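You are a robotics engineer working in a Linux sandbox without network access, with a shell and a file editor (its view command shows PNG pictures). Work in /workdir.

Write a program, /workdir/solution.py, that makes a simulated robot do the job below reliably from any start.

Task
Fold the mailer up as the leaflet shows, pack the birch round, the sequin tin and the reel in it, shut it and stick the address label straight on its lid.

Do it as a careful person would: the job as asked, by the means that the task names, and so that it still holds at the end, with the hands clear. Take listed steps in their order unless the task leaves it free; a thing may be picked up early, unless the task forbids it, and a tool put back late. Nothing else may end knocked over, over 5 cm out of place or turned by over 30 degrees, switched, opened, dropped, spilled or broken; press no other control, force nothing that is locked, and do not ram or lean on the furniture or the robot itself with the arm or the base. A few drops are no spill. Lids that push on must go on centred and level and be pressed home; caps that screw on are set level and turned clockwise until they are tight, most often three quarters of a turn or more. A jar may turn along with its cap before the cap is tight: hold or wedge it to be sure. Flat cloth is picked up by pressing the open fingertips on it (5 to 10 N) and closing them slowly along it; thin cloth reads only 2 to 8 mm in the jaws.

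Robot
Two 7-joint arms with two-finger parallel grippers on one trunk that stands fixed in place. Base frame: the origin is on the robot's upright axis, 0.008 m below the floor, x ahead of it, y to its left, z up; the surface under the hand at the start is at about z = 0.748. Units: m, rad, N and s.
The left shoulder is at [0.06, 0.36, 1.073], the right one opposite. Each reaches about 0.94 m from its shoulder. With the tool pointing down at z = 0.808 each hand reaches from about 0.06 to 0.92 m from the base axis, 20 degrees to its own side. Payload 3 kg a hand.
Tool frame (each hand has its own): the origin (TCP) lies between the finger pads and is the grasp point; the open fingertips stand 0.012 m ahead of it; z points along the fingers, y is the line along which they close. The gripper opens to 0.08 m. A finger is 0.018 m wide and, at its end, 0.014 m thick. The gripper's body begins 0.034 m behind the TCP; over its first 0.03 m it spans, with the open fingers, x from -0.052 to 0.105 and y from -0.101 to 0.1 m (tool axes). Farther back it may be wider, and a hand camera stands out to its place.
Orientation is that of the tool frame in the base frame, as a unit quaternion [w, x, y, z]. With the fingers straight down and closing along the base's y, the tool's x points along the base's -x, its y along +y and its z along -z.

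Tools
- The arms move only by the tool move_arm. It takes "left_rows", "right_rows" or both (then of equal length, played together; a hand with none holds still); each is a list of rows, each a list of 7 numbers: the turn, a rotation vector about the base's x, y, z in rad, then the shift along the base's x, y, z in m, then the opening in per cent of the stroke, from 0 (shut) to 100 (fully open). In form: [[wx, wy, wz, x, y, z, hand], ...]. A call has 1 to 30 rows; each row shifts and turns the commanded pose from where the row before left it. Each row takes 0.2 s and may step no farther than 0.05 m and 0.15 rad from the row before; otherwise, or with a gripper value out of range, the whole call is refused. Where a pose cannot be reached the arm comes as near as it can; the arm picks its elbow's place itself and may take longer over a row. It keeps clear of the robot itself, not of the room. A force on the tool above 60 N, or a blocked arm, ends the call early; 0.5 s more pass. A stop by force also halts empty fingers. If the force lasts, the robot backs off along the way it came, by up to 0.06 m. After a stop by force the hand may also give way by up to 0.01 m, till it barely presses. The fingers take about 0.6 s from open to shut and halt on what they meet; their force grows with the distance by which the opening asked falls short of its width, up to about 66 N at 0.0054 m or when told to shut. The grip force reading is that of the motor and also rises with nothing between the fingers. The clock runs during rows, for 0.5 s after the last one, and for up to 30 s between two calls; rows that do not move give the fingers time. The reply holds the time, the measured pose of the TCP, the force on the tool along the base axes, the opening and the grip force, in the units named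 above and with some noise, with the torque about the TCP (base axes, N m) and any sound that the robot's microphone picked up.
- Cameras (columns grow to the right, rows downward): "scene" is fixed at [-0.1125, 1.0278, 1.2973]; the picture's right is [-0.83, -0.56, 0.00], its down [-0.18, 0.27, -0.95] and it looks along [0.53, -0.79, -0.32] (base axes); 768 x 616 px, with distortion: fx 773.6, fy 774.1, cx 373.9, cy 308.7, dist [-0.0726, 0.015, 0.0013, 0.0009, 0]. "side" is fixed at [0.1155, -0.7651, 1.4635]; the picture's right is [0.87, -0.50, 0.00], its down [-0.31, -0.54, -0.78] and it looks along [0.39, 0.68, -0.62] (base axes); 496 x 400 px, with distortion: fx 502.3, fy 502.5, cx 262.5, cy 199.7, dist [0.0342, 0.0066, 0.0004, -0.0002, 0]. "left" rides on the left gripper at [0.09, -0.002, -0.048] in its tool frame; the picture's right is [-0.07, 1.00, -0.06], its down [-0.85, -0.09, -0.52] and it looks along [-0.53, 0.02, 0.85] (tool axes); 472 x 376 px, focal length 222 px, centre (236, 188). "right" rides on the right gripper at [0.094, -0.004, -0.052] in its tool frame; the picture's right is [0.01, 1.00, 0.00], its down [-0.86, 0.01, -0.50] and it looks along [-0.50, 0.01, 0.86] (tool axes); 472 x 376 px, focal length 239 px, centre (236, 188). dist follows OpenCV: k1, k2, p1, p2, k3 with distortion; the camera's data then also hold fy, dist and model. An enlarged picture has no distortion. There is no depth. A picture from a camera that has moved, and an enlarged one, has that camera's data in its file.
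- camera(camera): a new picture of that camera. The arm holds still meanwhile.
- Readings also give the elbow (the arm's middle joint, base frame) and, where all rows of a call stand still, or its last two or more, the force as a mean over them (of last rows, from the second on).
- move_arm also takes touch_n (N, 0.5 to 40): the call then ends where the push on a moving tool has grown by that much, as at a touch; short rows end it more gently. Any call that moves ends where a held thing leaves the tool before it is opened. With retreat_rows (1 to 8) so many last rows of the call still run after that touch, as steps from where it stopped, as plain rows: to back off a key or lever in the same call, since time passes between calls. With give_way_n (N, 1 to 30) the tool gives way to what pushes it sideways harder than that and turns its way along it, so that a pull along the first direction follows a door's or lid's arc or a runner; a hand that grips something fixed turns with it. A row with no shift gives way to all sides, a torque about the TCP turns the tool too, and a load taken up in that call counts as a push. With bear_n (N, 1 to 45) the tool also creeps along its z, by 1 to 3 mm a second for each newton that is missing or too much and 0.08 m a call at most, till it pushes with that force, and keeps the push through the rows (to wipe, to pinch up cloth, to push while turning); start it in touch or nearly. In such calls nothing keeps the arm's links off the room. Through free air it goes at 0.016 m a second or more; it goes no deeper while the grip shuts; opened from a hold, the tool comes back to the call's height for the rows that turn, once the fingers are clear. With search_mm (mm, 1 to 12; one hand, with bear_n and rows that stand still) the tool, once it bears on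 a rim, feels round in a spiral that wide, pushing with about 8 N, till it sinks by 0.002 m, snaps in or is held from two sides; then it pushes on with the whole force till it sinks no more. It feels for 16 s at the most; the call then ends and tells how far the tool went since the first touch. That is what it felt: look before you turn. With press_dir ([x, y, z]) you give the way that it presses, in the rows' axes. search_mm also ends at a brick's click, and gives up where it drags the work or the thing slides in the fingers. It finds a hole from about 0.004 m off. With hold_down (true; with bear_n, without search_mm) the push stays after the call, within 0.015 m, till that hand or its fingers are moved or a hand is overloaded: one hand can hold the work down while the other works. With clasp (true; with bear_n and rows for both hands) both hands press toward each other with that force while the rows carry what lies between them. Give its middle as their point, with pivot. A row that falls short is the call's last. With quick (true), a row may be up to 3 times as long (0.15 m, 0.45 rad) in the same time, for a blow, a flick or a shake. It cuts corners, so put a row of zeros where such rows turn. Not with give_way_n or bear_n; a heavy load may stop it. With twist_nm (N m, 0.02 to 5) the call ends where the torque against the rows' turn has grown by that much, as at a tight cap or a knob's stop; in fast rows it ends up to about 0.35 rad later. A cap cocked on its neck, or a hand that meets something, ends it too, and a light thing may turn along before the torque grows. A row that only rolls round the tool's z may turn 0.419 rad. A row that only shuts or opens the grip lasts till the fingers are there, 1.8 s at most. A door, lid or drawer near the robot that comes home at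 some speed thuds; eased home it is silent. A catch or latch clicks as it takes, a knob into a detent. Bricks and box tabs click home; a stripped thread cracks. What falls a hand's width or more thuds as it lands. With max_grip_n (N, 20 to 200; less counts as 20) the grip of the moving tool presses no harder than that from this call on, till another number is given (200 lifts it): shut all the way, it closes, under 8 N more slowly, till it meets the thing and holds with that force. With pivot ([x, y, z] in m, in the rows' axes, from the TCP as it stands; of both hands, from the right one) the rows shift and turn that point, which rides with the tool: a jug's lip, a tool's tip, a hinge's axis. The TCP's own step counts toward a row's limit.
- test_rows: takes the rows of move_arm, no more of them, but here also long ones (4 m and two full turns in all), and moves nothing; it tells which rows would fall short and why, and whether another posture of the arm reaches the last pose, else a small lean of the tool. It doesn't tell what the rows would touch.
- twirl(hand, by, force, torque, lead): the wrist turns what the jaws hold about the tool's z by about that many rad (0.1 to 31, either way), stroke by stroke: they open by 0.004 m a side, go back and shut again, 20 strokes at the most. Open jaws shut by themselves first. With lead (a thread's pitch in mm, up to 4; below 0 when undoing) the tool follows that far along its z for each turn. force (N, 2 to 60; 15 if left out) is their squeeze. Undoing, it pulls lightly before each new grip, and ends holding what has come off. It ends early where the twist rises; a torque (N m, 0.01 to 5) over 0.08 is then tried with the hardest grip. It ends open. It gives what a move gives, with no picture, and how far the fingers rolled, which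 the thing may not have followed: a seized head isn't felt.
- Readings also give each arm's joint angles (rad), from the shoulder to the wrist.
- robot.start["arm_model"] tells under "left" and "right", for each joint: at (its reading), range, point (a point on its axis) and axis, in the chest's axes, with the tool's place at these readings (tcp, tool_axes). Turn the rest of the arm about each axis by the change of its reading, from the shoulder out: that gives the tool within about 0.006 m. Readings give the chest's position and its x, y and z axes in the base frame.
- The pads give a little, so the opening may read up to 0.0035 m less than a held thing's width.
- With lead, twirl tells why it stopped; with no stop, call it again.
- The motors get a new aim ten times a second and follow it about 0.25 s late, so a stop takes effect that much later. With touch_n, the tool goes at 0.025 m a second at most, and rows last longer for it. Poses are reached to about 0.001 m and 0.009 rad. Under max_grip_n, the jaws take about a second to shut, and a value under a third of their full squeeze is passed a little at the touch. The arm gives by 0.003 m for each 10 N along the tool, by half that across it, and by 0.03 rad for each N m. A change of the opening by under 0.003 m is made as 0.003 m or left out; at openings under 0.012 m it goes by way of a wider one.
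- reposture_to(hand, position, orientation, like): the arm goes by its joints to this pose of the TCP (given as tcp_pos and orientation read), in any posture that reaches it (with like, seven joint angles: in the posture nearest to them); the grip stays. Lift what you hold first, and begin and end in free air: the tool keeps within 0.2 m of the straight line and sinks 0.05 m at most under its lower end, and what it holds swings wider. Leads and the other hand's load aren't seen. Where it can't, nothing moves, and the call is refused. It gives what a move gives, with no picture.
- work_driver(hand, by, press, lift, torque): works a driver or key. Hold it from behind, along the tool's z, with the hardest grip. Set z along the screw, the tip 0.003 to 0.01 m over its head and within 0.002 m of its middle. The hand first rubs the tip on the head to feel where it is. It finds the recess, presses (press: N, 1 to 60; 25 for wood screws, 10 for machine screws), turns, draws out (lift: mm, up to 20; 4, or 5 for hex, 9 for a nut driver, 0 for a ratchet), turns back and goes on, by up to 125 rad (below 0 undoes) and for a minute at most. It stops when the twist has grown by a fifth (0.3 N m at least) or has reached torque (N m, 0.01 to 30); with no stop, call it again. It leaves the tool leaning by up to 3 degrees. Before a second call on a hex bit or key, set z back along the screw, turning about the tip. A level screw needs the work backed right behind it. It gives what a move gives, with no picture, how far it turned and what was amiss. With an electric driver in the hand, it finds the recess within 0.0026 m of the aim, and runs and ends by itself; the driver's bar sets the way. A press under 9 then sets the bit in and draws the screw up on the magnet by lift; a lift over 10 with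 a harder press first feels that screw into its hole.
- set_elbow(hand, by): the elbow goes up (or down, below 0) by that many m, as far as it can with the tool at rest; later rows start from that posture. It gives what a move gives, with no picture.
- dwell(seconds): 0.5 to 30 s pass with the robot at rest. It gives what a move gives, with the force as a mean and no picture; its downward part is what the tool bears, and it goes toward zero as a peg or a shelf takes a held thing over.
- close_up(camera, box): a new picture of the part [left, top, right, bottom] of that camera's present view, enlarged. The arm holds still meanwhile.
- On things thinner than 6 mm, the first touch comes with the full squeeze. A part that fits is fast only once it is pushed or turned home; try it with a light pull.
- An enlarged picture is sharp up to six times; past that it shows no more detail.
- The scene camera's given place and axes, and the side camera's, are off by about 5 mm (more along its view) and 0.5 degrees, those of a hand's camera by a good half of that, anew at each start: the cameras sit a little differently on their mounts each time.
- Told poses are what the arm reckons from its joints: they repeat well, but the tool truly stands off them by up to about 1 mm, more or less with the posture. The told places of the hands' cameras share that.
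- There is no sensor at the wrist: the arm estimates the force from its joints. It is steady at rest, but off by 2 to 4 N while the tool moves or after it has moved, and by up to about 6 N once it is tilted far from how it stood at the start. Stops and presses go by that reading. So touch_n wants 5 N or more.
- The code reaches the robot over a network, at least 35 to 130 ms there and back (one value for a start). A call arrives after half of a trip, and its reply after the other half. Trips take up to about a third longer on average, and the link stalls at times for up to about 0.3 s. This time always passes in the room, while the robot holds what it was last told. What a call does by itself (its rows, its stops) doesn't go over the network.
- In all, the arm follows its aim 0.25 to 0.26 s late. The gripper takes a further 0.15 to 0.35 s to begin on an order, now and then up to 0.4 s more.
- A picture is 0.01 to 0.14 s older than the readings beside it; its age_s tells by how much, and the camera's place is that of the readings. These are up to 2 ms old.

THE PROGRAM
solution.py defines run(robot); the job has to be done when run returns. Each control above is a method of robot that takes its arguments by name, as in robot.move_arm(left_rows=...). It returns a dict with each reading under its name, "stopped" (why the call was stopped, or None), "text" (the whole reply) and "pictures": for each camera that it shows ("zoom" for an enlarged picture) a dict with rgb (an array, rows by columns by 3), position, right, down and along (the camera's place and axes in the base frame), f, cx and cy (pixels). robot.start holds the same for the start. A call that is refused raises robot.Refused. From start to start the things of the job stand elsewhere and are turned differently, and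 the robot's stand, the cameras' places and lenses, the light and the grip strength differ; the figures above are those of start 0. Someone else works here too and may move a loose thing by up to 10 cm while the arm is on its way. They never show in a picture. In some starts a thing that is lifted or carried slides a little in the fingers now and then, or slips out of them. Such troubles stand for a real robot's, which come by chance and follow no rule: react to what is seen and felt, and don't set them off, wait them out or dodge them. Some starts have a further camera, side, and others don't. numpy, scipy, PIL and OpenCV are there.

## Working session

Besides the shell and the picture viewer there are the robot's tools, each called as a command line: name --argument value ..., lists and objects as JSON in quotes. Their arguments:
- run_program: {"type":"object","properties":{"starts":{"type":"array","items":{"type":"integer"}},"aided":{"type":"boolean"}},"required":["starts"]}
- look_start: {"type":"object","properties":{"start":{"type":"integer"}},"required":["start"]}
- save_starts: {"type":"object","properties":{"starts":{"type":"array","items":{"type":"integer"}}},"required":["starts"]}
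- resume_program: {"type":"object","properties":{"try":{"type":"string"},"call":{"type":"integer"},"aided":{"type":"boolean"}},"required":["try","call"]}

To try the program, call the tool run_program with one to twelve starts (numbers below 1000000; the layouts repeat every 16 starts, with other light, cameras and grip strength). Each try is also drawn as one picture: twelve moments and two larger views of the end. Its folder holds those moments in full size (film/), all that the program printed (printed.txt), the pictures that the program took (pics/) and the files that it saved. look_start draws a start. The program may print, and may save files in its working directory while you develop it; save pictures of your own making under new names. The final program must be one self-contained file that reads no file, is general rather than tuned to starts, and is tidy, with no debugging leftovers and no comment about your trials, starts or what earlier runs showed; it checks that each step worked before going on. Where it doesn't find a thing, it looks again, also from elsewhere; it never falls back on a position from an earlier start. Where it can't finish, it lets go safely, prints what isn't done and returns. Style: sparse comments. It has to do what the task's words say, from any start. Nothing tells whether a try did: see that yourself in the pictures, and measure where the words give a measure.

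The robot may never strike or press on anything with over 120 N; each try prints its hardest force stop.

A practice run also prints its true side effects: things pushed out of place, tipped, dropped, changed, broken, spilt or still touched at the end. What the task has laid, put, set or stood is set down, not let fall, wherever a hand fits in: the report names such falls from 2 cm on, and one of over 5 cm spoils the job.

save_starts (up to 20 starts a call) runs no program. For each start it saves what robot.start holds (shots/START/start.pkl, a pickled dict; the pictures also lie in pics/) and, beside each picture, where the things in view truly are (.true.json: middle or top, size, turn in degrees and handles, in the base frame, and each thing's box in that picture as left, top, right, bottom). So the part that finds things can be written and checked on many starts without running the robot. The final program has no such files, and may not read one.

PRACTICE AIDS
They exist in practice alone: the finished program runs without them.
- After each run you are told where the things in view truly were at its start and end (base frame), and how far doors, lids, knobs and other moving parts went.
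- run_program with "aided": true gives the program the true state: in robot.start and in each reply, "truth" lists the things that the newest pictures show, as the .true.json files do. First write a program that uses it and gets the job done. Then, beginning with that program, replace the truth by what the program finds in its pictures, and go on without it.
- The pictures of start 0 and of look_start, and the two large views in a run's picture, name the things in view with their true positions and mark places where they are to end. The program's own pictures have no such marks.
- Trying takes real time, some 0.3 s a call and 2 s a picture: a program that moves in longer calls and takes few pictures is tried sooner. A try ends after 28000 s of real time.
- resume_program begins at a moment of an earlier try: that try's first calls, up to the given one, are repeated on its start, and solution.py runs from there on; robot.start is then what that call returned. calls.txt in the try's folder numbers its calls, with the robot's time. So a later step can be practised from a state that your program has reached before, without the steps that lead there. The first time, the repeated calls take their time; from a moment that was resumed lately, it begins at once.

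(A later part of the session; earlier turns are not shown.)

```bash
cd /workdir; ls; ls runs | tail -15; cat src/10_base.py src/20_hand.py src/30_model.py
```

```text
__pycache__
dev
pics
runs
shots
solution.py
src
start0
v
087_start142
088_start116
089_start132
090_start138
091_start133
092_start129
092_start137
092_start139
092_start140
092_start141
092_start147
092_start148
092_start150
092_start154
092_start158
"""Folds the mailer, packs the three goods, shuts the lid and sticks the label on it.

Lengths are in mm and angles in degrees, except in the robot's own calls.
The mailer's frame lies on the table under the middle of its floor, x to the
right and y toward the lid. A side k is -1 for left and +1 for right.
"""
from collections import namedtuple
from contextlib import suppress
from itertools import product

import cv2
import numpy as np
from scipy import ndimage
from scipy.optimize import least_squares, linear_sum_assignment
from scipy.spatial import ConvexHull
from scipy.spatial.distance import cdist
from scipy.spatial.transform import Rotation

X, Y, Z = np.eye(3)
SIDES = (-1, 1)
TIP = 12
DOWN = np.array([[0.0, -1, 0], [-1, 0, 0], [0, 0, -1]])

Pose = namedtuple("Pose", "p R gap")
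norm = np.linalg.norm


class Trouble(Exception):
    """A step did not go as planned and may be tried again."""


class FellShort(Trouble):
    """An arm could not reach a pose."""


class Slipped(Trouble):
    """A move ended because the jaws no longer felt what they held."""


def cos(a):
    return np.cos(np.radians(a))


def sin(a):
    return np.sin(np.radians(a))


def bearing(v):
    return np.degrees(np.arctan2(v[..., 1], v[..., 0]))


def wrap(a, period=360):
    return (a + period / 2) % period - period / 2


def unit(v):
    return v / (norm(v, axis=-1, keepdims=True) + 1e-12)


def turn(axis, angle=1.0):
    return cv2.Rodrigues(np.radians(angle) * np.asarray(axis, float))[0]


def tool(x, y, z, yaw=0, rx=0, ry=0, gap=0, jaw=0):
    """The pose that puts the fingertips, or a point `jaw` beside them, on x, y, z.

    At yaw 0 the jaws close along x and the camera is on the -y side.
    """
    R = turn(X, rx) @ turn(Y, ry) @ turn(Z, yaw) @ DOWN
    return Pose(np.array([x, y, z]) - R @ [0, jaw, TIP], R, gap)


def raised(pose, z):
    return pose._replace(p=np.array([*pose.p[:2], z + TIP]))


def attitude(R):
    """Splits a tool's orientation into its lean and the heading of its camera."""
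    axis = np.cross(-Z, R[:, 2])
    lean = unit(axis) * np.degrees(np.arctan2(norm(axis), -R[2, 2]))
    return lean, bearing(-turn(lean).T @ R[:, 0])


class Frame:
    """An upright frame, given in the base frame."""

    def __init__(self, x=0.0, y=0.0, yaw=0.0, z=0.0):
        self.spot, self.z = np.array([x, y, yaw], float), z

    @property
    def o(self):
        return np.array([*self.spot[:2], self.z])

    @property
    def R(self):
        return turn(Z, self.spot[2])

    def out(self, points):
        return np.asarray(points) @ self.R.T + self.o

    def into(self, points):
        return (np.asarray(points) - self.o) @ self.R

    def place(self, pose):
        return Pose(self.out(pose.p), self.R @ pose.R, pose.gap)


def spread(spots, points):
    """Where local points lie for each of many spots (x, y, yaw): spots by points by 3."""
    x, y, yaw = np.asarray(spots, np.float32).T[..., None]
    u, v, w = np.asarray(points, np.float32).T
    c, s = cos(yaw), sin(yaw)
    return np.stack([x + c * u - s * v, y + s * u + c * v, w + 0 * x], -1)


def grid(*axes):
    return np.stack(np.meshgrid(*axes, indexing="ij"), -1).reshape(-1, len(axes))


class Hand:
    """One arm. Poses are given in `frame`, that of the thing it is working on."""

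    def __init__(self, robot, side):
        self.robot, self.side = robot, side
        self.name = "right" if side > 0 else "left"
        self.reply = robot.start
        model = robot.start["arm_model"][self.name]
        self.shoulder = 1000 * np.add(robot.start["chest position"], model["point"][0])
        self.roll_range = np.degrees(model["range"][6])
        self.frame = Frame()
        self.aim = self.measured()
        self.mount = np.zeros(6)

    def reading(self, what):
        return np.array(self.reply[f"{self.name}_{what}"], float)

    def measured(self):
        R = Rotation.from_quat(np.roll(self.reading("orientation"), -1)).as_matrix()
        return Pose(1000 * self.reading("tcp_pos"), R, self.width)

    @property
    def width(self):
        return 1000 * float(self.reading("gripper_width"))

    @property
    def tip(self):
        p, R, _ = self.measured()
        return self.frame.into(p + TIP * R[:, 2])

    @property
    def force(self):
        return self.reading("wrist_force") @ self.frame.R

    def resync(self):
        self.aim = self.measured()._replace(gap=self.aim.gap)

    def here(self, x=0, y=0, z=0, gap=None):
        p, R, now = self.aim
        return Pose(self.frame.into(p) + [x, y, z], self.frame.R.T @ R, now if gap is None else gap)

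    def rows(self, poses, step, spin_step=0.14):
        poses, rows = [self.aim, *map(self.frame.place, poses)], []
        for last, pose in zip(poses, poses[1:]):
            spin, shift = Rotation.from_matrix(pose.R @ last.R.T).as_rotvec(), pose.p - last.p
            n = max(1, int(np.ceil(max(norm(shift) / step, norm(spin) / spin_step) - 1e-6)))
            rows += [[*spin / n, *shift / n / 1000, np.clip(pose.gap / 0.8, 0, 100)]] * n
        return np.array(rows).tolist()

    def reaches(self, *poses):
        return "fall short" not in self.robot.test_rows(**{f"{self.name}_rows": self.rows(poses, 500, 2)})["text"]

    def go(self, *poses, step=20, wait=0, **options):
        """Moves through the poses at `step` mm a row; tells whether a touch ended the move."""
        rows, self.aim = self.rows(poses, step), self.frame.place(poses[-1])
        rows += [[0] * 6 + rows[-1][6:]] * wait
        for i in range(0, len(rows), 30):
            self.reply = self.robot.move_arm(**{f"{self.name}_rows": rows[i:i + 30]}, **options)
            stop = self.reply["stopped"]
            if stop or "out of reach" in self.reply["text"]:
                self.resync()
                if stop and "as much as was asked" in stop:
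                    return True
                if not stop:
                    raise FellShort(f"the {self.name} hand fell short")
                raise Slipped(stop) if "left the tool" in stop else Trouble(stop)
        if "bear_n" in options:
            self.resync()
        return False

    def squeeze(self, *poses, **options):
        """Like go, for card that gives way in the jaws, which the robot may take for a lost load."""
        for _ in range(3):
            with suppress(Slipped):
                return self.go(*poses, **options)
            poses = poses[np.argmin([norm(pose.p - self.here().p) for pose in poses]):]
        return self.go(*poses, **options)

    def close(self, force=200):
        self.go(self.here(gap=0), wait=6, max_grip_n=force)
        return self.width

    def open(self, gap):
        self.go(self.here(gap=gap), wait=4)

    def loosen(self, gap):
        """Takes any downward push off before opening, so that the hand does not drop."""
        lift = max(0, self.force[2]) / 2.2
        self.go(*2 * [self.here(z=lift)], self.here(z=lift, gap=gap), wait=4)

    def bear(self, force, way=-Z):
        self.go(self.here(), wait=7, bear_n=force, hold_down=True, press_dir=(self.frame.R @ way).tolist())

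    def rise(self, z):
        if self.tip[2] < z - 3:
            try:
                self.go(self.here(z=z - self.tip[2]), step=30, wait=1)
            except FellShort:
                x, y, _ = 60 * unit(self.frame.into(self.shoulder) - self.tip)
                self.go(self.here(x, y, z - self.tip[2]), wait=1)
            self.resync()

    def roll(self, p, heading):
        """Roughly how far the last joint is from the middle of its range at this place and heading."""
        return wrap(self.side * (bearing(p - self.shoulder) - heading) - self.roll_range.mean())

    def route(self, pose):
        """Steps to a pose that turn the hand the way round that the wrist allows."""
        ends = []
        for p, R, _ in (self.here(), pose):
            lean, heading = attitude(R)
            heading += self.frame.spot[2]
            at = self.frame.out(p)
            heading = bearing(at - self.shoulder) - self.side * (self.roll_range.mean() + self.roll(at, heading))
            ends.append(np.r_[p, lean, heading - self.frame.spot[2] - 90])
        change = ends[1] - ends[0]
        n = int(max(norm(change[:3]) / 42, norm(change[3:]) / 7.5)) + 2
        return [Pose(v[:3], turn(v[3:6]) @ turn(Z, v[6]) @ DOWN, pose.gap) for v in np.linspace(*ends, n)[1:]]

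    def travel(self, frame, pose, over):
        """Goes to a pose in free air, with the fingertips at least at height `over` on the way."""
        self.frame = frame
        self.rise(over)
        above = raised(pose, max(over, pose.p[2] - TIP))
        try:
            self.go(*self.route(above), step=45, wait=1)
            twisted = abs(self.reading("joint angles")[4]) > 1.2 and norm(attitude(pose.R)[0]) < 15
        except FellShort:
            twisted = True
        if twisted:
            self.reposture(above)
        if norm(above.p - pose.p) > 1:
            self.go(pose, step=25, wait=1)
        self.resync()

    def reposture(self, pose, like=None):
        p, R, _ = self.frame.place(pose)
        roll = self.roll(p, attitude(R)[1]) + self.roll_range.mean()
        like = like or [self.side * np.radians(bearing(p - self.shoulder)), 0, 0, 2.3, 0, 1.0, np.radians(roll)]
        try:
            self.reply = self.robot.reposture_to(
                hand=self.name, position=(p / 1000).tolist(), like=[float(q) for q in like],
                orientation=np.roll(Rotation.from_matrix(R).as_quat(), 1).tolist())
        except self.robot.Refused as refusal:
            raise FellShort(str(refusal))
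        self.resync()


Panel = namedtuple("Panel", "parent hinge outward outline")


def pattern():
    """The mailer's panels as they lie flat, each with a point of its hinge."""
    def whole(half):
        return half + [(-x, y) for x, y in half[::-1]]

    table = {
        ("floor", 0): (None, (0, 61.5), -Y, whole([(98.5, -61.5), (98.5, 61.5)])),
        ("front", 0): (("floor", 0), (0, -61.5), -Y, whole([(95, -130.5), (95, -61.5)])),
        ("back", 0): (("floor", 0), (0, 61.5), Y, whole([(95, 61.5), (95, 130.5)])),
        ("lid", 0): (("back", 0), (0, 130.5), Y, whole([(87, 130.5), (87, 250.5)])),
        ("flap", 0): (("lid", 0), (0, 250.5), Y, whole([(82, 250.5), (82, 294), (76, 306), (64, 312.5)])),
    }
    for k in SIDES:
        for name, parent, outline in (
            ("front ear", ("front", 0), [(95, -128), (128, -126.5), (152, -113), (152, -66), (95, -64.5)]),
            ("back ear", ("back", 0), [(95, 64.5), (152, 66), (152, 113), (128, 126.5), (95, 128)]),
            ("wing", ("lid", 0), [(87, 131.5), (108, 139), (126, 154), (146.5, 183), (146.5, 222), (87, 243)]),
            ("outer", ("floor", 0), [(98.5, -63), (167.5, -63), (167.5, 63), (98.5, 63)]),
            ("strip", ("outer", k), [(167.5, -58.5), (174, -58.5), (174, 58.5), (167.5, 58.5)]),
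            ("inner", ("strip", k), [(174, -58.5), (240.5, -56), (240.5, 56), (174, 58.5)]),
        ):
            table[name, k] = (parent, (k * outline[0][0], 0), k * X, [(k * x, y) for x, y in outline[::k]])
    return {key: Panel(parent, np.array([*hinge, CARD / 2]), outward, np.array([(*p, CARD / 2) for p in outline]))
            for key, (parent, hinge, outward, outline) in table.items()}


CARD = 3.0
PANELS = pattern()


def rim(outline, spacing, margin=0):
    """Points along an anticlockwise level outline, and the outward normals there."""
    points, normals = [], []
    for a, b in zip(outline, np.roll(outline, -1, 0)):
        length = norm(b - a)
        if length > 2 * margin:
            for s in np.linspace(margin, length - margin, int((length - 2 * margin) / spacing) + 2):
                points.append(a + (b - a) * s / length)
                normals.append(np.cross(b - a, Z) / length)
    return np.array(points), np.array(normals)


def folded(angles):
    """The rotation and shift that take each panel from flat to where it is at these angles."""
    moves = {None: (np.eye(3), np.zeros(3))}
    for key, panel in PANELS.items():
        R, t = moves[panel.parent]
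        fold = turn(np.cross(panel.outward, Z), angles[key])
        moves[key] = R @ fold, t + R @ (panel.hinge - fold @ panel.hinge)
    del moves[None]
    return moves


class Mailer(Frame):
    def __init__(self, *place):
        super().__init__(*place)
        self.angles = dict.fromkeys(PANELS, 0.0)
        self.locked, self.unsure = set(), []

    def expect(self, angles):
        """Sets guessed angles, which the next look has to find out."""
        self.angles.update(angles)
        self.unsure = [key for key in PANELS if key in angles or key in self.unsure]

    def lock(self, *panels):
        self.angles.update(dict.fromkeys(panels, 90))
        self.locked, self.unsure = self.locked | set(panels), []

    def let_spring(self):
        """Let go before a side is locked, the raised back wall springs half open."""
        if not self.locked and self.angles["back", 0] > 60:
            self.expect({("back", 0): 43, ("lid", 0): -40})

    def tipped(self):
        """The angles if the lid's weight has tipped the mailer back, so that the lid's end lies on the table."""
        tilt = self.angles["back", 0] * (0.61 if self.locked else 0.35)
        wall = self.angles["back", 0] - tilt
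        return {("floor", 0): tilt, ("lid", 0): -wall - np.degrees(np.arcsin(69 / 120 * sin(wall)))}

    def guesses(self, held):
        """Other ways in which it may stand than the expected one."""
        if ("lid", 0) in self.unsure and self.angles["lid", 0] > 30:
            return [{("lid", 0): angle, ("flap", 0): 58} for angle in (50, 5, -45)]
        return [self.tipped()] if not held and self.angles["back", 0] > 0 > self.angles["lid", 0] else []

    def shape(self):
        """Points on the edges of all panels, in the mailer's frame."""
        points = [rim(PANELS[key].outline, 35)[0] @ R.T + t for key, (R, t) in folded(self.angles).items()]
        return np.unique(np.round(np.vstack(points) / 4) * 4, axis=0)
```

```bash
cd /workdir; cat src/40_see.py src/45_things.py src/50_plan.py
```

```text
def hand_spheres(pose, with_camera):
    spheres = [(0, k * (pose.gap / 2 + y), z, r) for k in SIDES
               for y, z, r in ((6, 6, 16), (8, -5, 16), (12, -17, 17), (16, -29, 20))]
    spheres += [(0, y, -66, 42) for y in range(-75, 76, 30)]
    if with_camera:
        spheres += [(60, 0, -80, 30), (102, 0, -62, 38)] + [(0, 0, z, 62) for z in (-120, -180, -240)]
    return [(pose.p + pose.R @ sphere[:3], sphere[3]) for sphere in spheres]


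class View:
    """A picture from a hand's camera; what the hands hide reads as NaN."""

    def __init__(self, picture, hand, own, other):
        self.hand, self.tool = hand, own.R
        self.told = 1000 * np.array(picture["position"])
        self.axes = np.array([picture[name] for name in ("right", "down", "along")])
        self.f, self.centre = picture["f"], np.array([picture["cx"], picture["cy"]]) - 0.5
        self.rgb = cv2.GaussianBlur(np.asarray(picture["rgb"], np.float32), (0, 0), 0.7)
        rays = self.rays(np.indices(self.rgb.shape[1::-1]).T)
        for centre, radius in hand_spheres(own, False) + hand_spheres(other, True):
            to = centre - self.told
            self.rgb[rays @ to > np.sqrt(max(to @ to - radius ** 2, 0))] = np.nan
        self.tone = np.log(self.rgb + 10)
        r, g, b = self.tone.transpose(2, 0, 1)
        self.red = np.tanh((r - g) / 2)
        self.white = self.tone.min(2)
        self.wood = 2.5 * np.minimum(r, g) - 1.5 * b
        rough = np.sqrt(abs(cv2.cornerMinEigenVal(np.nan_to_num(g), 3)))
        line = cv2.morphologyEx(np.nan_to_num(self.red), cv2.MORPH_BLACKHAT, np.ones((7, 7)))
        self.cuts = cv2.GaussianBlur(3 * rough + 2 * line + 0 * g, (0, 0), 1.0)
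        self.cuts -= 1.5 * np.nanmedian(self.cuts)

    @property
    def eye(self):
        return self.told + self.tool @ self.hand.mount[:3]

    @property
    def basis(self):
        return turn(self.tool @ self.hand.mount[3:]) @ self.axes.T

    def rays(self, pixels):
        flat = (pixels - self.centre) / self.f
        return unit(np.concatenate([flat, np.ones_like(flat[..., :1])], -1) @ self.basis.T)

    def project(self, points):
        d = (points - self.eye) @ self.basis
        return self.centre + self.f * d[..., :2] / np.maximum(d[..., 2:], 1)

    @staticmethod
    def sample(field, pixels):
        if field.ndim == 3:
            return np.stack([View.sample(field[..., i], pixels) for i in range(field.shape[2])], -1)
        return ndimage.map_coordinates(field, np.moveaxis(pixels, -1, 0)[::-1], order=1, cval=np.nan)

    def across(self, points, tangents, outward):
        """Pixels of edge points, and the unit steps in the picture that cross the edges outward."""
        at = self.project(points)
        step = unit(self.project(points + tangents) - at)[..., ::-1] * [1, -1]
        return at, step * np.sign(((self.project(points + outward) - at) * step).sum(-1, keepdims=True))

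    def edges(self, field, at, step, reach):
        """Where a field falls most steeply near each pixel, and by how much."""
        s = np.arange(-reach - 2, reach + 2.1, 0.5)
        profile = self.sample(field, at[:, None] + s[:, None] * step[:, None])
        fall, s = profile[:, :-6] - profile[:, 6:], s[3:-3]
        fall = norm(fall, axis=2) if fall.ndim == 3 else fall
        seen = ~np.isnan(fall).any(1)
        fall, rows = np.nan_to_num(fall), np.arange(len(at))
        i = (fall * (1 - 0.3 * (s / reach) ** 2))[:, 1:-1].argmax(1) + 1
        a, b, c = (fall[rows, i + j] for j in (-1, 0, 1))
        found = self.sharpen(self.sharpen(at + s[i, None] * step, step), step)
        return found, np.where(seen, b * (b >= np.maximum(a, c)), np.nan)

    def ridges(self, at, step, reach):
        """Where a cut edge of the card shows most near each pixel, and how strongly."""
        s = np.arange(-reach, reach + 0.1, 0.5)
        profile = self.sample(self.cuts, at[:, None] + s[:, None] * step[:, None])
        i = (profile * (1 - 0.3 * (s / reach) ** 2)).argmax(1)
        return at + s[i, None] * step, profile[np.arange(len(at)), i] * (abs(s[i]) < reach)

    def sharpen(self, at, step):
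        """Moves edge pixels to where the colour is half way between those on either side."""
        colours = self.sample(self.rgb, at[:, None] + np.linspace(-2.5, 2.5, 11)[:, None] * step[:, None])
        colours = colours - colours[:, -1:]
        inside = (colours * colours[:, :1]).sum(2) / ((colours[:, :1] ** 2).sum(2) + 1)
        return at + np.nan_to_num(0.5 * (np.clip(inside, 0, 1) - 0.5).sum(1, keepdims=True)) * step


class Chart:
    """A level grid of points, for pictures as from straight above."""

    def __init__(self, middle, half, cell):
        self.cell, self.corner = cell, np.array(middle, float) - [half, half, 0]
        steps = np.arange(0, 2 * half + 1e-6, cell)
        self.points = self.corner + grid(steps, steps, [0]).reshape(len(steps), len(steps), 3).swapaxes(0, 1)

    def draw(self, view, field):
        return view.sample(field, view.project(self.points))

    def cells(self, points, eye):
        ray = points - eye
        level = eye + ray * (self.corner[2] - eye[2]) / np.minimum(ray[:, 2:], -20)
        return (level - self.corner)[:, :2] / self.cell

    def place(self, cells):
        return self.corner[:2] + self.cell * np.asarray(cells)


def two_levels(values):
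    values = values[~np.isnan(values)]
    low, high = np.percentile(values, [10, 99])
    for _ in range(6):
        split = values >= (low + high) / 2
        low, high = np.median(values[~split]), np.median(values[split])
    return low, high


def search_mailer(mailer, views, reach, swing):
    """Moves the model to where its outline best covers the red in the views."""
    chart = Chart(mailer.o + CARD * Z, 340 + reach, 5)
    signs = []
    for view in views:
        low, high = two_levels(view.red)
        sign = np.clip(4 * (chart.draw(view, view.red) - low) / (high - low) - 2, -1, 1)
        signs.append(np.nan_to_num(sign).astype(np.float32))
    outlines = [PANELS[key].outline @ R.T + t for key, (R, t) in folded(mailer.angles).items()]
    found = []
    for yaw in mailer.spot[2] + np.arange(-swing, swing + 1, 2.5):
        frame, score = Frame(*mailer.spot[:2], yaw, mailer.z), 0
        for view, sign in zip(views, signs):
            shape = np.zeros((137, 137), np.float32)
            for outline in outlines:
                cells = chart.cells(frame.out(outline), view.eye) - reach / 5
                cv2.fillPoly(shape, [np.round(cells).astype(np.int32)], 1.0)
            score = score + cv2.matchTemplate(sign, shape, cv2.TM_CCORR)
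        _, best, _, cell = cv2.minMaxLoc(score)
        found.append((best, *(mailer.spot[:2] + 5 * np.array(cell) - reach), wrap(yaw + 90) - 90))
    mailer.spot = np.array(max(found)[1:])


class Outline:
    """The points on the panels' edges that a view should show, as borders of red or as brown lines."""

    rims = {key: rim(panel.outline, 6, 4) for key, panel in PANELS.items()}
    owner = np.concatenate([[i] * len(points) for i, (points, _) in enumerate(rims.values())])
    flat, outward = map(np.vstack, zip(*rims.values()))

    def __init__(self, mailer, view):
        self.mailer, self.view = mailer, view
        eye = mailer.into(view.eye)
        R, t = (np.array(part)[self.owner] for part in zip(*folded(mailer.angles).values()))
        points, outward = np.einsum("nij,nj->ni", R, self.flat) + t, np.einsum("nij,nj->ni", R, self.outward)
        face, sight, scale = R[:, :, 2], unit(eye - points), view.f / norm(eye - points, axis=1)
        slant = (sight * face).sum(1)
        cut = ~self.covered(self.flat + 0.7 * self.outward)
        facing = cut * (sight * outward).sum(1)
        lift = np.sign(slant)[:, None] * CARD / 2
        alone = np.all([np.isinf(self.depth(eye, points + lift * face + d * outward)) for d in (2, 7)], 0)
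        corrugated = abs(self.outward[:, 1]) > 0.5
        brown = (facing > 0.6) & (points[:, 2] > 10) & (corrugated | ~alone)
        lift[brown] = 0
        points = points + lift * face
        keep = brown | (alone | (CARD * facing * scale > 1.8)) & (abs(slant) > 0.15)
        keep &= self.depth(eye, points + np.where(brown, 1, -4)[:, None] * outward) > 0.995
        pixels, lines = view.project(mailer.out(points)), keep & brown
        keep &= brown | (cdist(pixels, pixels[lines]) > 6 * scale[lines]).all(1)
        self.owner, self.flat, self.brown = self.owner[keep], (self.flat + lift * Z)[keep], brown[keep]
        self.cut, self.slack = cut[keep], np.maximum(1, scale[keep])
        self.at, self.step = view.across(mailer.out(points[keep]), np.cross(face, outward)[keep] @ mailer.R.T,
                                         outward[keep] @ mailer.R.T)

    @staticmethod
    def within(points, outline):
        normals = np.cross(np.roll(outline, -1, 0) - outline, Z)
        return (points @ normals.T <= (outline * normals).sum(1)).all(1)

    def covered(self, points):
        return np.any([self.within(points, panel.outline) for panel in PANELS.values()], 0)

    def depth(self, eye, points):
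        """At what share of the way to each point its ray first meets the card."""
        first = np.full(len(points), np.inf)
        for key, (R, t) in folded(self.mailer.angles).items():
            start, ray = (eye - t) @ R, (points - eye) @ R
            share = (CARD / 2 - start[2]) / (ray[:, 2] + 1e-9)
            hit = (share > 0) & self.within(start + share[:, None] * ray, PANELS[key].outline)
            first[hit] = np.minimum(first, share)[hit]
        return first

    def evidence(self, panels):
        inside, outside = (self.view.sample(self.view.red, self.at + s * self.step) for s in (-2.5, 1.5))
        strength = np.where(self.brown, self.view.sample(self.view.cuts, self.at), inside - outside)
        counted = self.cut & np.isin(self.owner, [list(PANELS).index(key) for key in panels])
        return np.nansum(np.tanh(np.maximum(strength[counted], 0) / 0.12) - 0.3)

    def match(self, reach):
        self.found, self.fall = self.view.edges(self.view.red, self.at, self.step, max(reach, 5))
        some, step = self.brown, self.step * self.slack[:, None]
        self.found[some], self.fall[some] = self.view.ridges(self.at[some], step[some], reach)
        self.good = self.fall > 0.06
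        return self

    def errors(self, R, t):
        points = np.einsum("nij,nj->ni", R[self.owner], self.flat) + t[self.owner]
        return (((self.view.project(self.mailer.out(points)) - self.found) * self.step).sum(1) / self.slack)[self.good]


def scan_angles(mailer, views):
    """Sets the guessed panels, one after another, to the angles at which the model's edges show best."""
    def score(angle):
        mailer.angles[key] = angle
        return sum(Outline(mailer, view).evidence(settled) for view in views) - abs(angle - expected) / 20

    settled = set(PANELS) - set(mailer.unsure)
    for key in mailer.unsure:
        settled.add(key)
        expected = mailer.angles[key]
        low, high = {"lid": (-70, min(expected + 55, 94)), "front ear": (-70, 121)}.get(key[0], (0, 121))
        mailer.angles[key] = max(np.arange(low, high, 2.0), key=score)


def lid_angle(mailer, view):
    """Seen from behind, the front edge of a nearly shut lid is where the red ends. None if the flap sticks out."""
    angles = np.arange(55.0, 100)
    edges = [[(x, 61.5 - 122 * sin(a), 72 + 122 * cos(a)) for x in range(-80, 81, 8)] for a in angles]
    red = view.sample(view.red, view.project(mailer.out(edges)))
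    if (red[0] > np.mean(two_levels(view.red))).sum() > np.isfinite(red[0]).sum() / 2:
        return None
    return angles[1 + np.nansum(red[2:] - red[:-2], 1).argmax()]


def fit_mailer(mailer, views, hands=()):
    """Fits the model's edges to the views, and the given hands' cameras to the model.

    Returns the share of the edges that were found where the model has them.
    """
    give = [0.4 if abs(a) <= 8 or key in mailer.locked else 8 if key in mailer.unsure else 3
            for key, a in mailer.angles.items()]
    scale = np.r_[8, 8, 3, 10 if hands else 0, give, np.tile([3, 3, 3, 0.4, 0.4, 0.4], len(hands))]
    start = np.concatenate([mailer.spot, [mailer.z], list(mailer.angles.values())] + [hand.mount for hand in hands])

    def errors(change):
        spot, z, angles, *mounts = np.split(start + change * scale, np.cumsum([3, 1, len(PANELS), 6]))
        mailer.spot, mailer.z = spot, z[0]
        mailer.angles.update(zip(PANELS, angles))
        for hand, mount in zip(hands, mounts):
            hand.mount = mount
        R, t = map(np.array, zip(*folded(mailer.angles).values()))
        return np.concatenate([outline.errors(R, t) for outline in outlines])

    def cost(change):
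        e = errors(change)
        return np.r_[0.6 * np.sign(e) * np.sqrt(np.log1p((e / soft) ** 2)) * soft, change]

    change = np.zeros(len(start))
    for reach, soft in ((10, 4), (6, 2), (3, 0.8), (3, 0.6)):
        outlines = [Outline(mailer, view).match(reach) for view in views]
        change = least_squares(cost, change, method="lm", xtol=1e-3, ftol=1e-3).x
        near = abs(errors(change)) < 1.5
    mailer.angles.update({key: 0 for key, a in mailer.angles.items() if abs(a) < 4})
    mailer.angles.update(dict.fromkeys(mailer.locked, 90))
    return near.sum() / max(40, sum(np.isfinite(outline.fall).sum() for outline in outlines))


class Block(Frame):
    """Something that stands on the table, as an upright box."""

    def __init__(self, spot, size):
        super().__init__(*spot)
        self.size = np.array(size, float)

    def corners(self):
        return self.out(np.array([(-1, -1, 0), (1, -1, 0), (1, 1, 0), (-1, 1, 0)]) * self.size / 2)

    def distance(self, points):
        local = self.into(points)
        d = np.abs(local[..., :2]) - self.size[:2] / 2
        beside = np.hypot(*np.maximum(d, 0).T).T + np.minimum(d.max(-1), 0)
        return np.maximum(beside, 2 * (local[..., 2] - self.size[2]))


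Plate = namedtuple("Plate", "field size slack sides")
BOARD = Plate("wood", (110, 252, 9), (12, 26, 0.5), (X, -X, Y, -Y))
LABEL = Plate("white", (76, 114, 75), (4, 4, 4), (X, -X, Y, -Y))
LEAFLET_FOOT = Plate("white", (420, 50, 5), (30, 6, 1), (X, -X, -Y))


def fit_shape(views, field, shape, start, give, reach, normal=Z):
    """Fits a flat outline to the views; returns its parameters and the share of it that was found."""
    def errors(change):
        points = shape(start + change * give)[0]
        return np.concatenate([((view.project(points) - found) * step).sum(1)[fall > 0.08]
                               for view, step, found, fall in matches])

    def cost(change):
        e = errors(change)
        return np.r_[0.6 * np.sign(e) * np.sqrt(np.log1p((e / soft) ** 2)) * soft, change]

    change = np.zeros(len(start))
    for reach, soft in ((reach, reach / 3), (4, 1.2), (3, 0.6)):
        points, outward = shape(start + change * give)
        matches = []
        for view in views:
            at, step = view.across(points, np.cross(normal, outward), outward)
            matches.append((view, step, *view.edges(getattr(view, field), at, step, reach)))
        change = least_squares(cost, change, method="lm").x
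    seen = sum(np.isfinite(match[3]).sum() for match in matches)
    return start + change * give, (abs(errors(change)) < 1.5).sum() / max(seen, 0.8 * len(points))


def find_plate(views, plate, middle, half, skip=None):
    """The rectangle that stands out most on all its sides, or None. `middle` is on the table."""
    chart = Chart(middle + plate.size[2] * Z, half, 4)
    layers = np.ma.masked_invalid([chart.draw(view, getattr(view, plate.field)) for view in views])
    picture = np.ma.median(layers, 0).filled(np.nan).astype(np.float32)
    if skip:
        picture[skip.distance(chart.points * [1, 1, 0]) <= 0] = np.nan
    size, slack, centre = np.array(plate.size), np.array(plate.slack), (len(picture) - 1) / 2
    found = []
    for yaw in range(-180, 0, 3):
        warp = cv2.getRotationMatrix2D((centre, centre), yaw, 1)
        turned = cv2.warpAffine(picture, warp, picture.shape, borderValue=np.nan)
        contrasts = []
        for side in plate.sides:
            strip = tuple(np.where(side, 2, size / 5).astype(int)[:2])
            seen = cv2.blur(np.isfinite(turned).astype(np.float32), strip)
            mean = cv2.blur(np.nan_to_num(turned), strip) / np.where(seen > 0.6, seen, np.nan)
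            inner, outer = (np.roll(mean, np.round(-side * (size + k * (slack + 10)) / 8).astype(int)[:2], (1, 0))
                            for k in SIDES)
            contrasts.append(np.nan_to_num(inner - outer))
        score = np.min(contrasts, 0) + 0.3 * np.mean(contrasts, 0)
        for row, column in np.argwhere((score > 0.15) & (score == ndimage.maximum_filter(score, 15))):
            found.append((score[row, column], *chart.place(cv2.invertAffineTransform(warp) @ [column, row, 1]), yaw))

    def shape(v):
        frame, along = Frame(*v[:3], middle[2] + v[5]), np.linspace(-0.85, 0.85, 16)[:, None]
        points = np.vstack([(side + along * np.cross(Z, side)) * v[3:] / 2 for side in plate.sides])
        return frame.out(points), np.repeat(plate.sides, len(along), 0) @ frame.R.T

    fits = []
    while found and len(fits) < 10:
        contrast, *spot = max(found)
        found = [other for other in found if norm(np.subtract(other[1:3], spot[:2])) > 30]
        fitted, share = fit_shape(views, plate.field, shape, np.r_[spot, size], np.r_[10, 10, 5, slack], 8)
        fits.append((share + 0.75 * contrast, Block(fitted[:3], fitted[3:]) if share > 0.4 else None))
    return max(fits, key=lambda fit: fit[0])[1] if fits else None


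Disc = namedtuple("Disc", "top radius tone score")


def find_discs(views, middle, half):
    """Round tops at about the height of `middle`, the clearest first."""
    chart, radii, angles = Chart(middle, half, 1.5), np.arange(19.5, 31, 1.5), np.arange(0, 360, 10)
    ring = np.c_[cos(angles), sin(angles), 0 * angles]
    votes, voters = np.zeros((2, len(radii), *chart.points.shape[:2]))
    for view in views:
        gy, gx = np.gradient(cv2.GaussianBlur(chart.draw(view, view.tone), (0, 0), 0.7), axis=(0, 1))
        for c, s, _ in ring:
            edge = np.clip((norm(c * gx + s * gy, axis=2) - 1.5 * norm(c * gy - s * gx, axis=2)) / 0.08, -0.5, 1)
            for i, radius in enumerate(radii):
                moved = np.roll(edge, (-round(radius * s / 1.5), -round(radius * c / 1.5)), (0, 1))
                votes[i] += np.nan_to_num(moved)
                voters[i] += np.isfinite(moved)
    votes /= np.maximum(voters, len(ring))
    score, discs = votes.max(0), []
    while score.max() > 0.7 and len(discs) < 6:
        cell = np.unravel_index(score.argmax(), score.shape)
        start = np.r_[chart.points[cell], radii[votes[:, cell[0], cell[1]].argmax()]]
        fitted, _ = fit_shape(views, "tone", lambda v: (v[:3] + v[3] * ring, ring), start, np.array([5, 5, 5, 2]), 4)
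        face = np.vstack([fitted[:3] + share * fitted[3] * ring for share in (0.2, 0.4, 0.55)])
        tones = np.ma.masked_invalid(np.vstack([view.sample(view.tone, view.project(face)) for view in views]))
        discs.append(Disc(fitted[:3], fitted[3], np.ma.median(tones, 0).filled(0), score[cell]))
        score[norm(chart.points - start[:3], axis=2) < 36] = 0
    return discs


def hand_shape(pose):
    jaw = 13 + pose.gap / 2
    fingers = [(x, k * (jaw + flare), TIP - z) for x in (-9, 9) for k in SIDES for flare, z in ((0, 0), (8, 25))]
    body = [(x, y, -34) for x in (-26, 26) for y in np.linspace(-101, 101, 5)]
    camera = [(x, y, -28) for x in (80, 118) for y in (-25, 25)]
    return np.array(fingers + body + camera) @ pose.R.T + pose.p


def excess(value, easy, limit):
    """0 while a value is on the easy side, 1 at its limit, and rising fast past it."""
    return np.maximum((value - easy) / (limit - easy), 0) ** 2


def crowding(spots, points, blocks):
    placed = spread(spots, points)
    return sum(excess(block.distance(placed).min(1), 25, 10) for block in blocks)


Needs = namedtuple("Needs", "poses rests room also", defaults=((), (), None))


class Room:
    """Finds places for the mailer where the hands have room and reach, and ways to slide it there."""

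    def __init__(self, mailer, hands, blocks):
        self.mailer, self.hands, self.blocks, self.shunned = mailer, hands, blocks, []
        standing = [mailer.out(0.9 * PANELS["floor", 0].outline)] + [b.corners() for b in blocks.values()]
        self.table = ConvexHull(np.vstack(standing)[:, :2])

    def touched(self, point):
        """The table is only trusted where something stands on it, and round where a finger has felt it."""
        self.table = ConvexHull(np.vstack([self.table.points, point[:2] + [(0, 0), (20, -80), (20, 80)]]))

    def arm_strain(self, spots, poses):
        reach, roll, near = np.zeros((3, len(spots)))
        wrists = {k: [] for k in SIDES}
        for k, pose in poses:
            hand = self.hands[k]
            tcp, wrist = (spread(spots, [pose.p, pose.p - 207 * pose.R[:, 2]]) + Z * self.mailer.z).swapaxes(0, 1)
            arm, axis = wrist - hand.shoulder, unit(tcp - wrist)
            cramped = (400, 330) if pose.R[2, 2] > -cos(30) else (375, 320)
            reach = np.maximum(reach, excess(norm(arm, axis=1), *cramped))
            arm -= 88 * unit(arm - axis * (arm * axis).sum(1, keepdims=True))
            reach = np.maximum(reach, excess(norm(arm, axis=1), 660, 695))
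            roll = np.maximum(roll, excess(abs(hand.roll(tcp, attitude(pose.R)[1] + spots[:, 2])), 134, 154))
            wrists[k].append(wrist[:, :2])
        for k in SIDES:
            shoulder = self.hands[k].shoulder[:2]
            for own, other in product(wrists[k], wrists[-k]):
                arm, to = own - shoulder, other - shoulder
                along = np.clip((arm * to).sum(1) / (arm * arm).sum(1), 0, 1)
                near = np.maximum(near, excess(norm(to - along[:, None] * arm, axis=1), 135, 115))
        return reach + roll + near

    def strain(self, spots, needs):
        """How badly each spot suits a step: 0 is easy, about 1 is at some limit."""
        spots = np.atleast_2d(spots)
        rests = spread(spots, [(x, y, 0) for x, y in ((-50, 15), (50, 15), (0, 110), *needs.rests)])
        outside = (rests[..., :2] @ self.table.equations[:, :2].T + self.table.equations[:, 2]).max((1, 2))
        total = excess(outside, -10, 10) + self.arm_strain(spots, needs.poses)
        points = np.vstack([self.mailer.shape(), *needs.room] + [hand_shape(pose) for _, pose in needs.poses])
        worth = np.flatnonzero(total < total.min() + 20)
        for some in np.array_split(worth, len(worth) // 1000 + 1):
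            total[some] += crowding(spots[some], points, self.blocks.values())
        return total + self.strain(spots, needs.also) if needs.also else total

    def best_spot(self, needs, following=()):
        """A spot for a step, if possible one that also serves the following steps, and its strain."""
        now = self.mailer.spot
        spots = np.vstack([now, grid(np.arange(300, 700, 10), np.arange(-400, 401, 10), np.arange(-130, -49, 5))])
        own = self.strain(spots, needs) + (wrap(spots[:, 2] + 90) / 50) ** 2
        own += sum(np.exp(-(((spots - spot) / (70, 70, 20)) ** 2).sum(1)) for spot in self.shunned)
        if own[0] < max(0.35, own.min() + 0.2):
            return now, own[0]
        good = own < own.min() + 0.18
        spots, own = spots[good], own[good]
        cost = own + norm(spots[:, :2] - now[:2], axis=1) / 1500 + norm(spots[:, :2] - [470, 0], axis=1) / 1500
        later = np.zeros(len(spots))
        for step in following:
            later = np.maximum(later, self.strain(spots, step))
            cost += 0.5 * np.minimum(later, 0.5)
        return spots[cost.argmin()], own[cost.argmin()]

    def way(self, goal, needs):
        """Spots that lead the mailer to the goal, and the worst strain on the way."""
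        start, cell = self.mailer.spot, np.array([10, 10, 3])
        change = np.r_[goal[:2] - start[:2], wrap(goal[2] - start[2])]
        end = np.round(change / cell).astype(int)
        low, high = np.minimum(end, 0) - [9, 9, 4], np.maximum(end, 0) + [9, 9, 4]
        cells = grid(*map(np.arange, low, high + 1))
        strain = self.strain(start + cells * cell, needs).reshape(high - low + 1)
        steps = grid(*[(-1, 0, 1)] * 3)
        length = 0.05 * norm(steps, axis=1)
        togo = np.full(strain.shape, 1e9)
        togo[tuple(end - low)] = 0
        for _ in range(sum(strain.shape)):
            togo = np.minimum(togo, ndimage.grey_erosion(togo, structure=-length.reshape(3, 3, 3)) + strain)
        path = [-low]
        while togo[tuple(path[-1])] > 0:
            around = np.clip(path[-1] + steps, 0, high - low)
            left = togo[tuple(around.T)]
            path.append(around[np.where(left < togo[tuple(path[-1])], left + length, np.inf).argmin()])
        spots = np.vstack([start + (np.array(path) + low) * cell, start + change, start + change])
        return ndimage.uniform_filter1d(spots, 3, axis=0, mode="nearest"), strain[tuple(np.array(path).T)].max()
```

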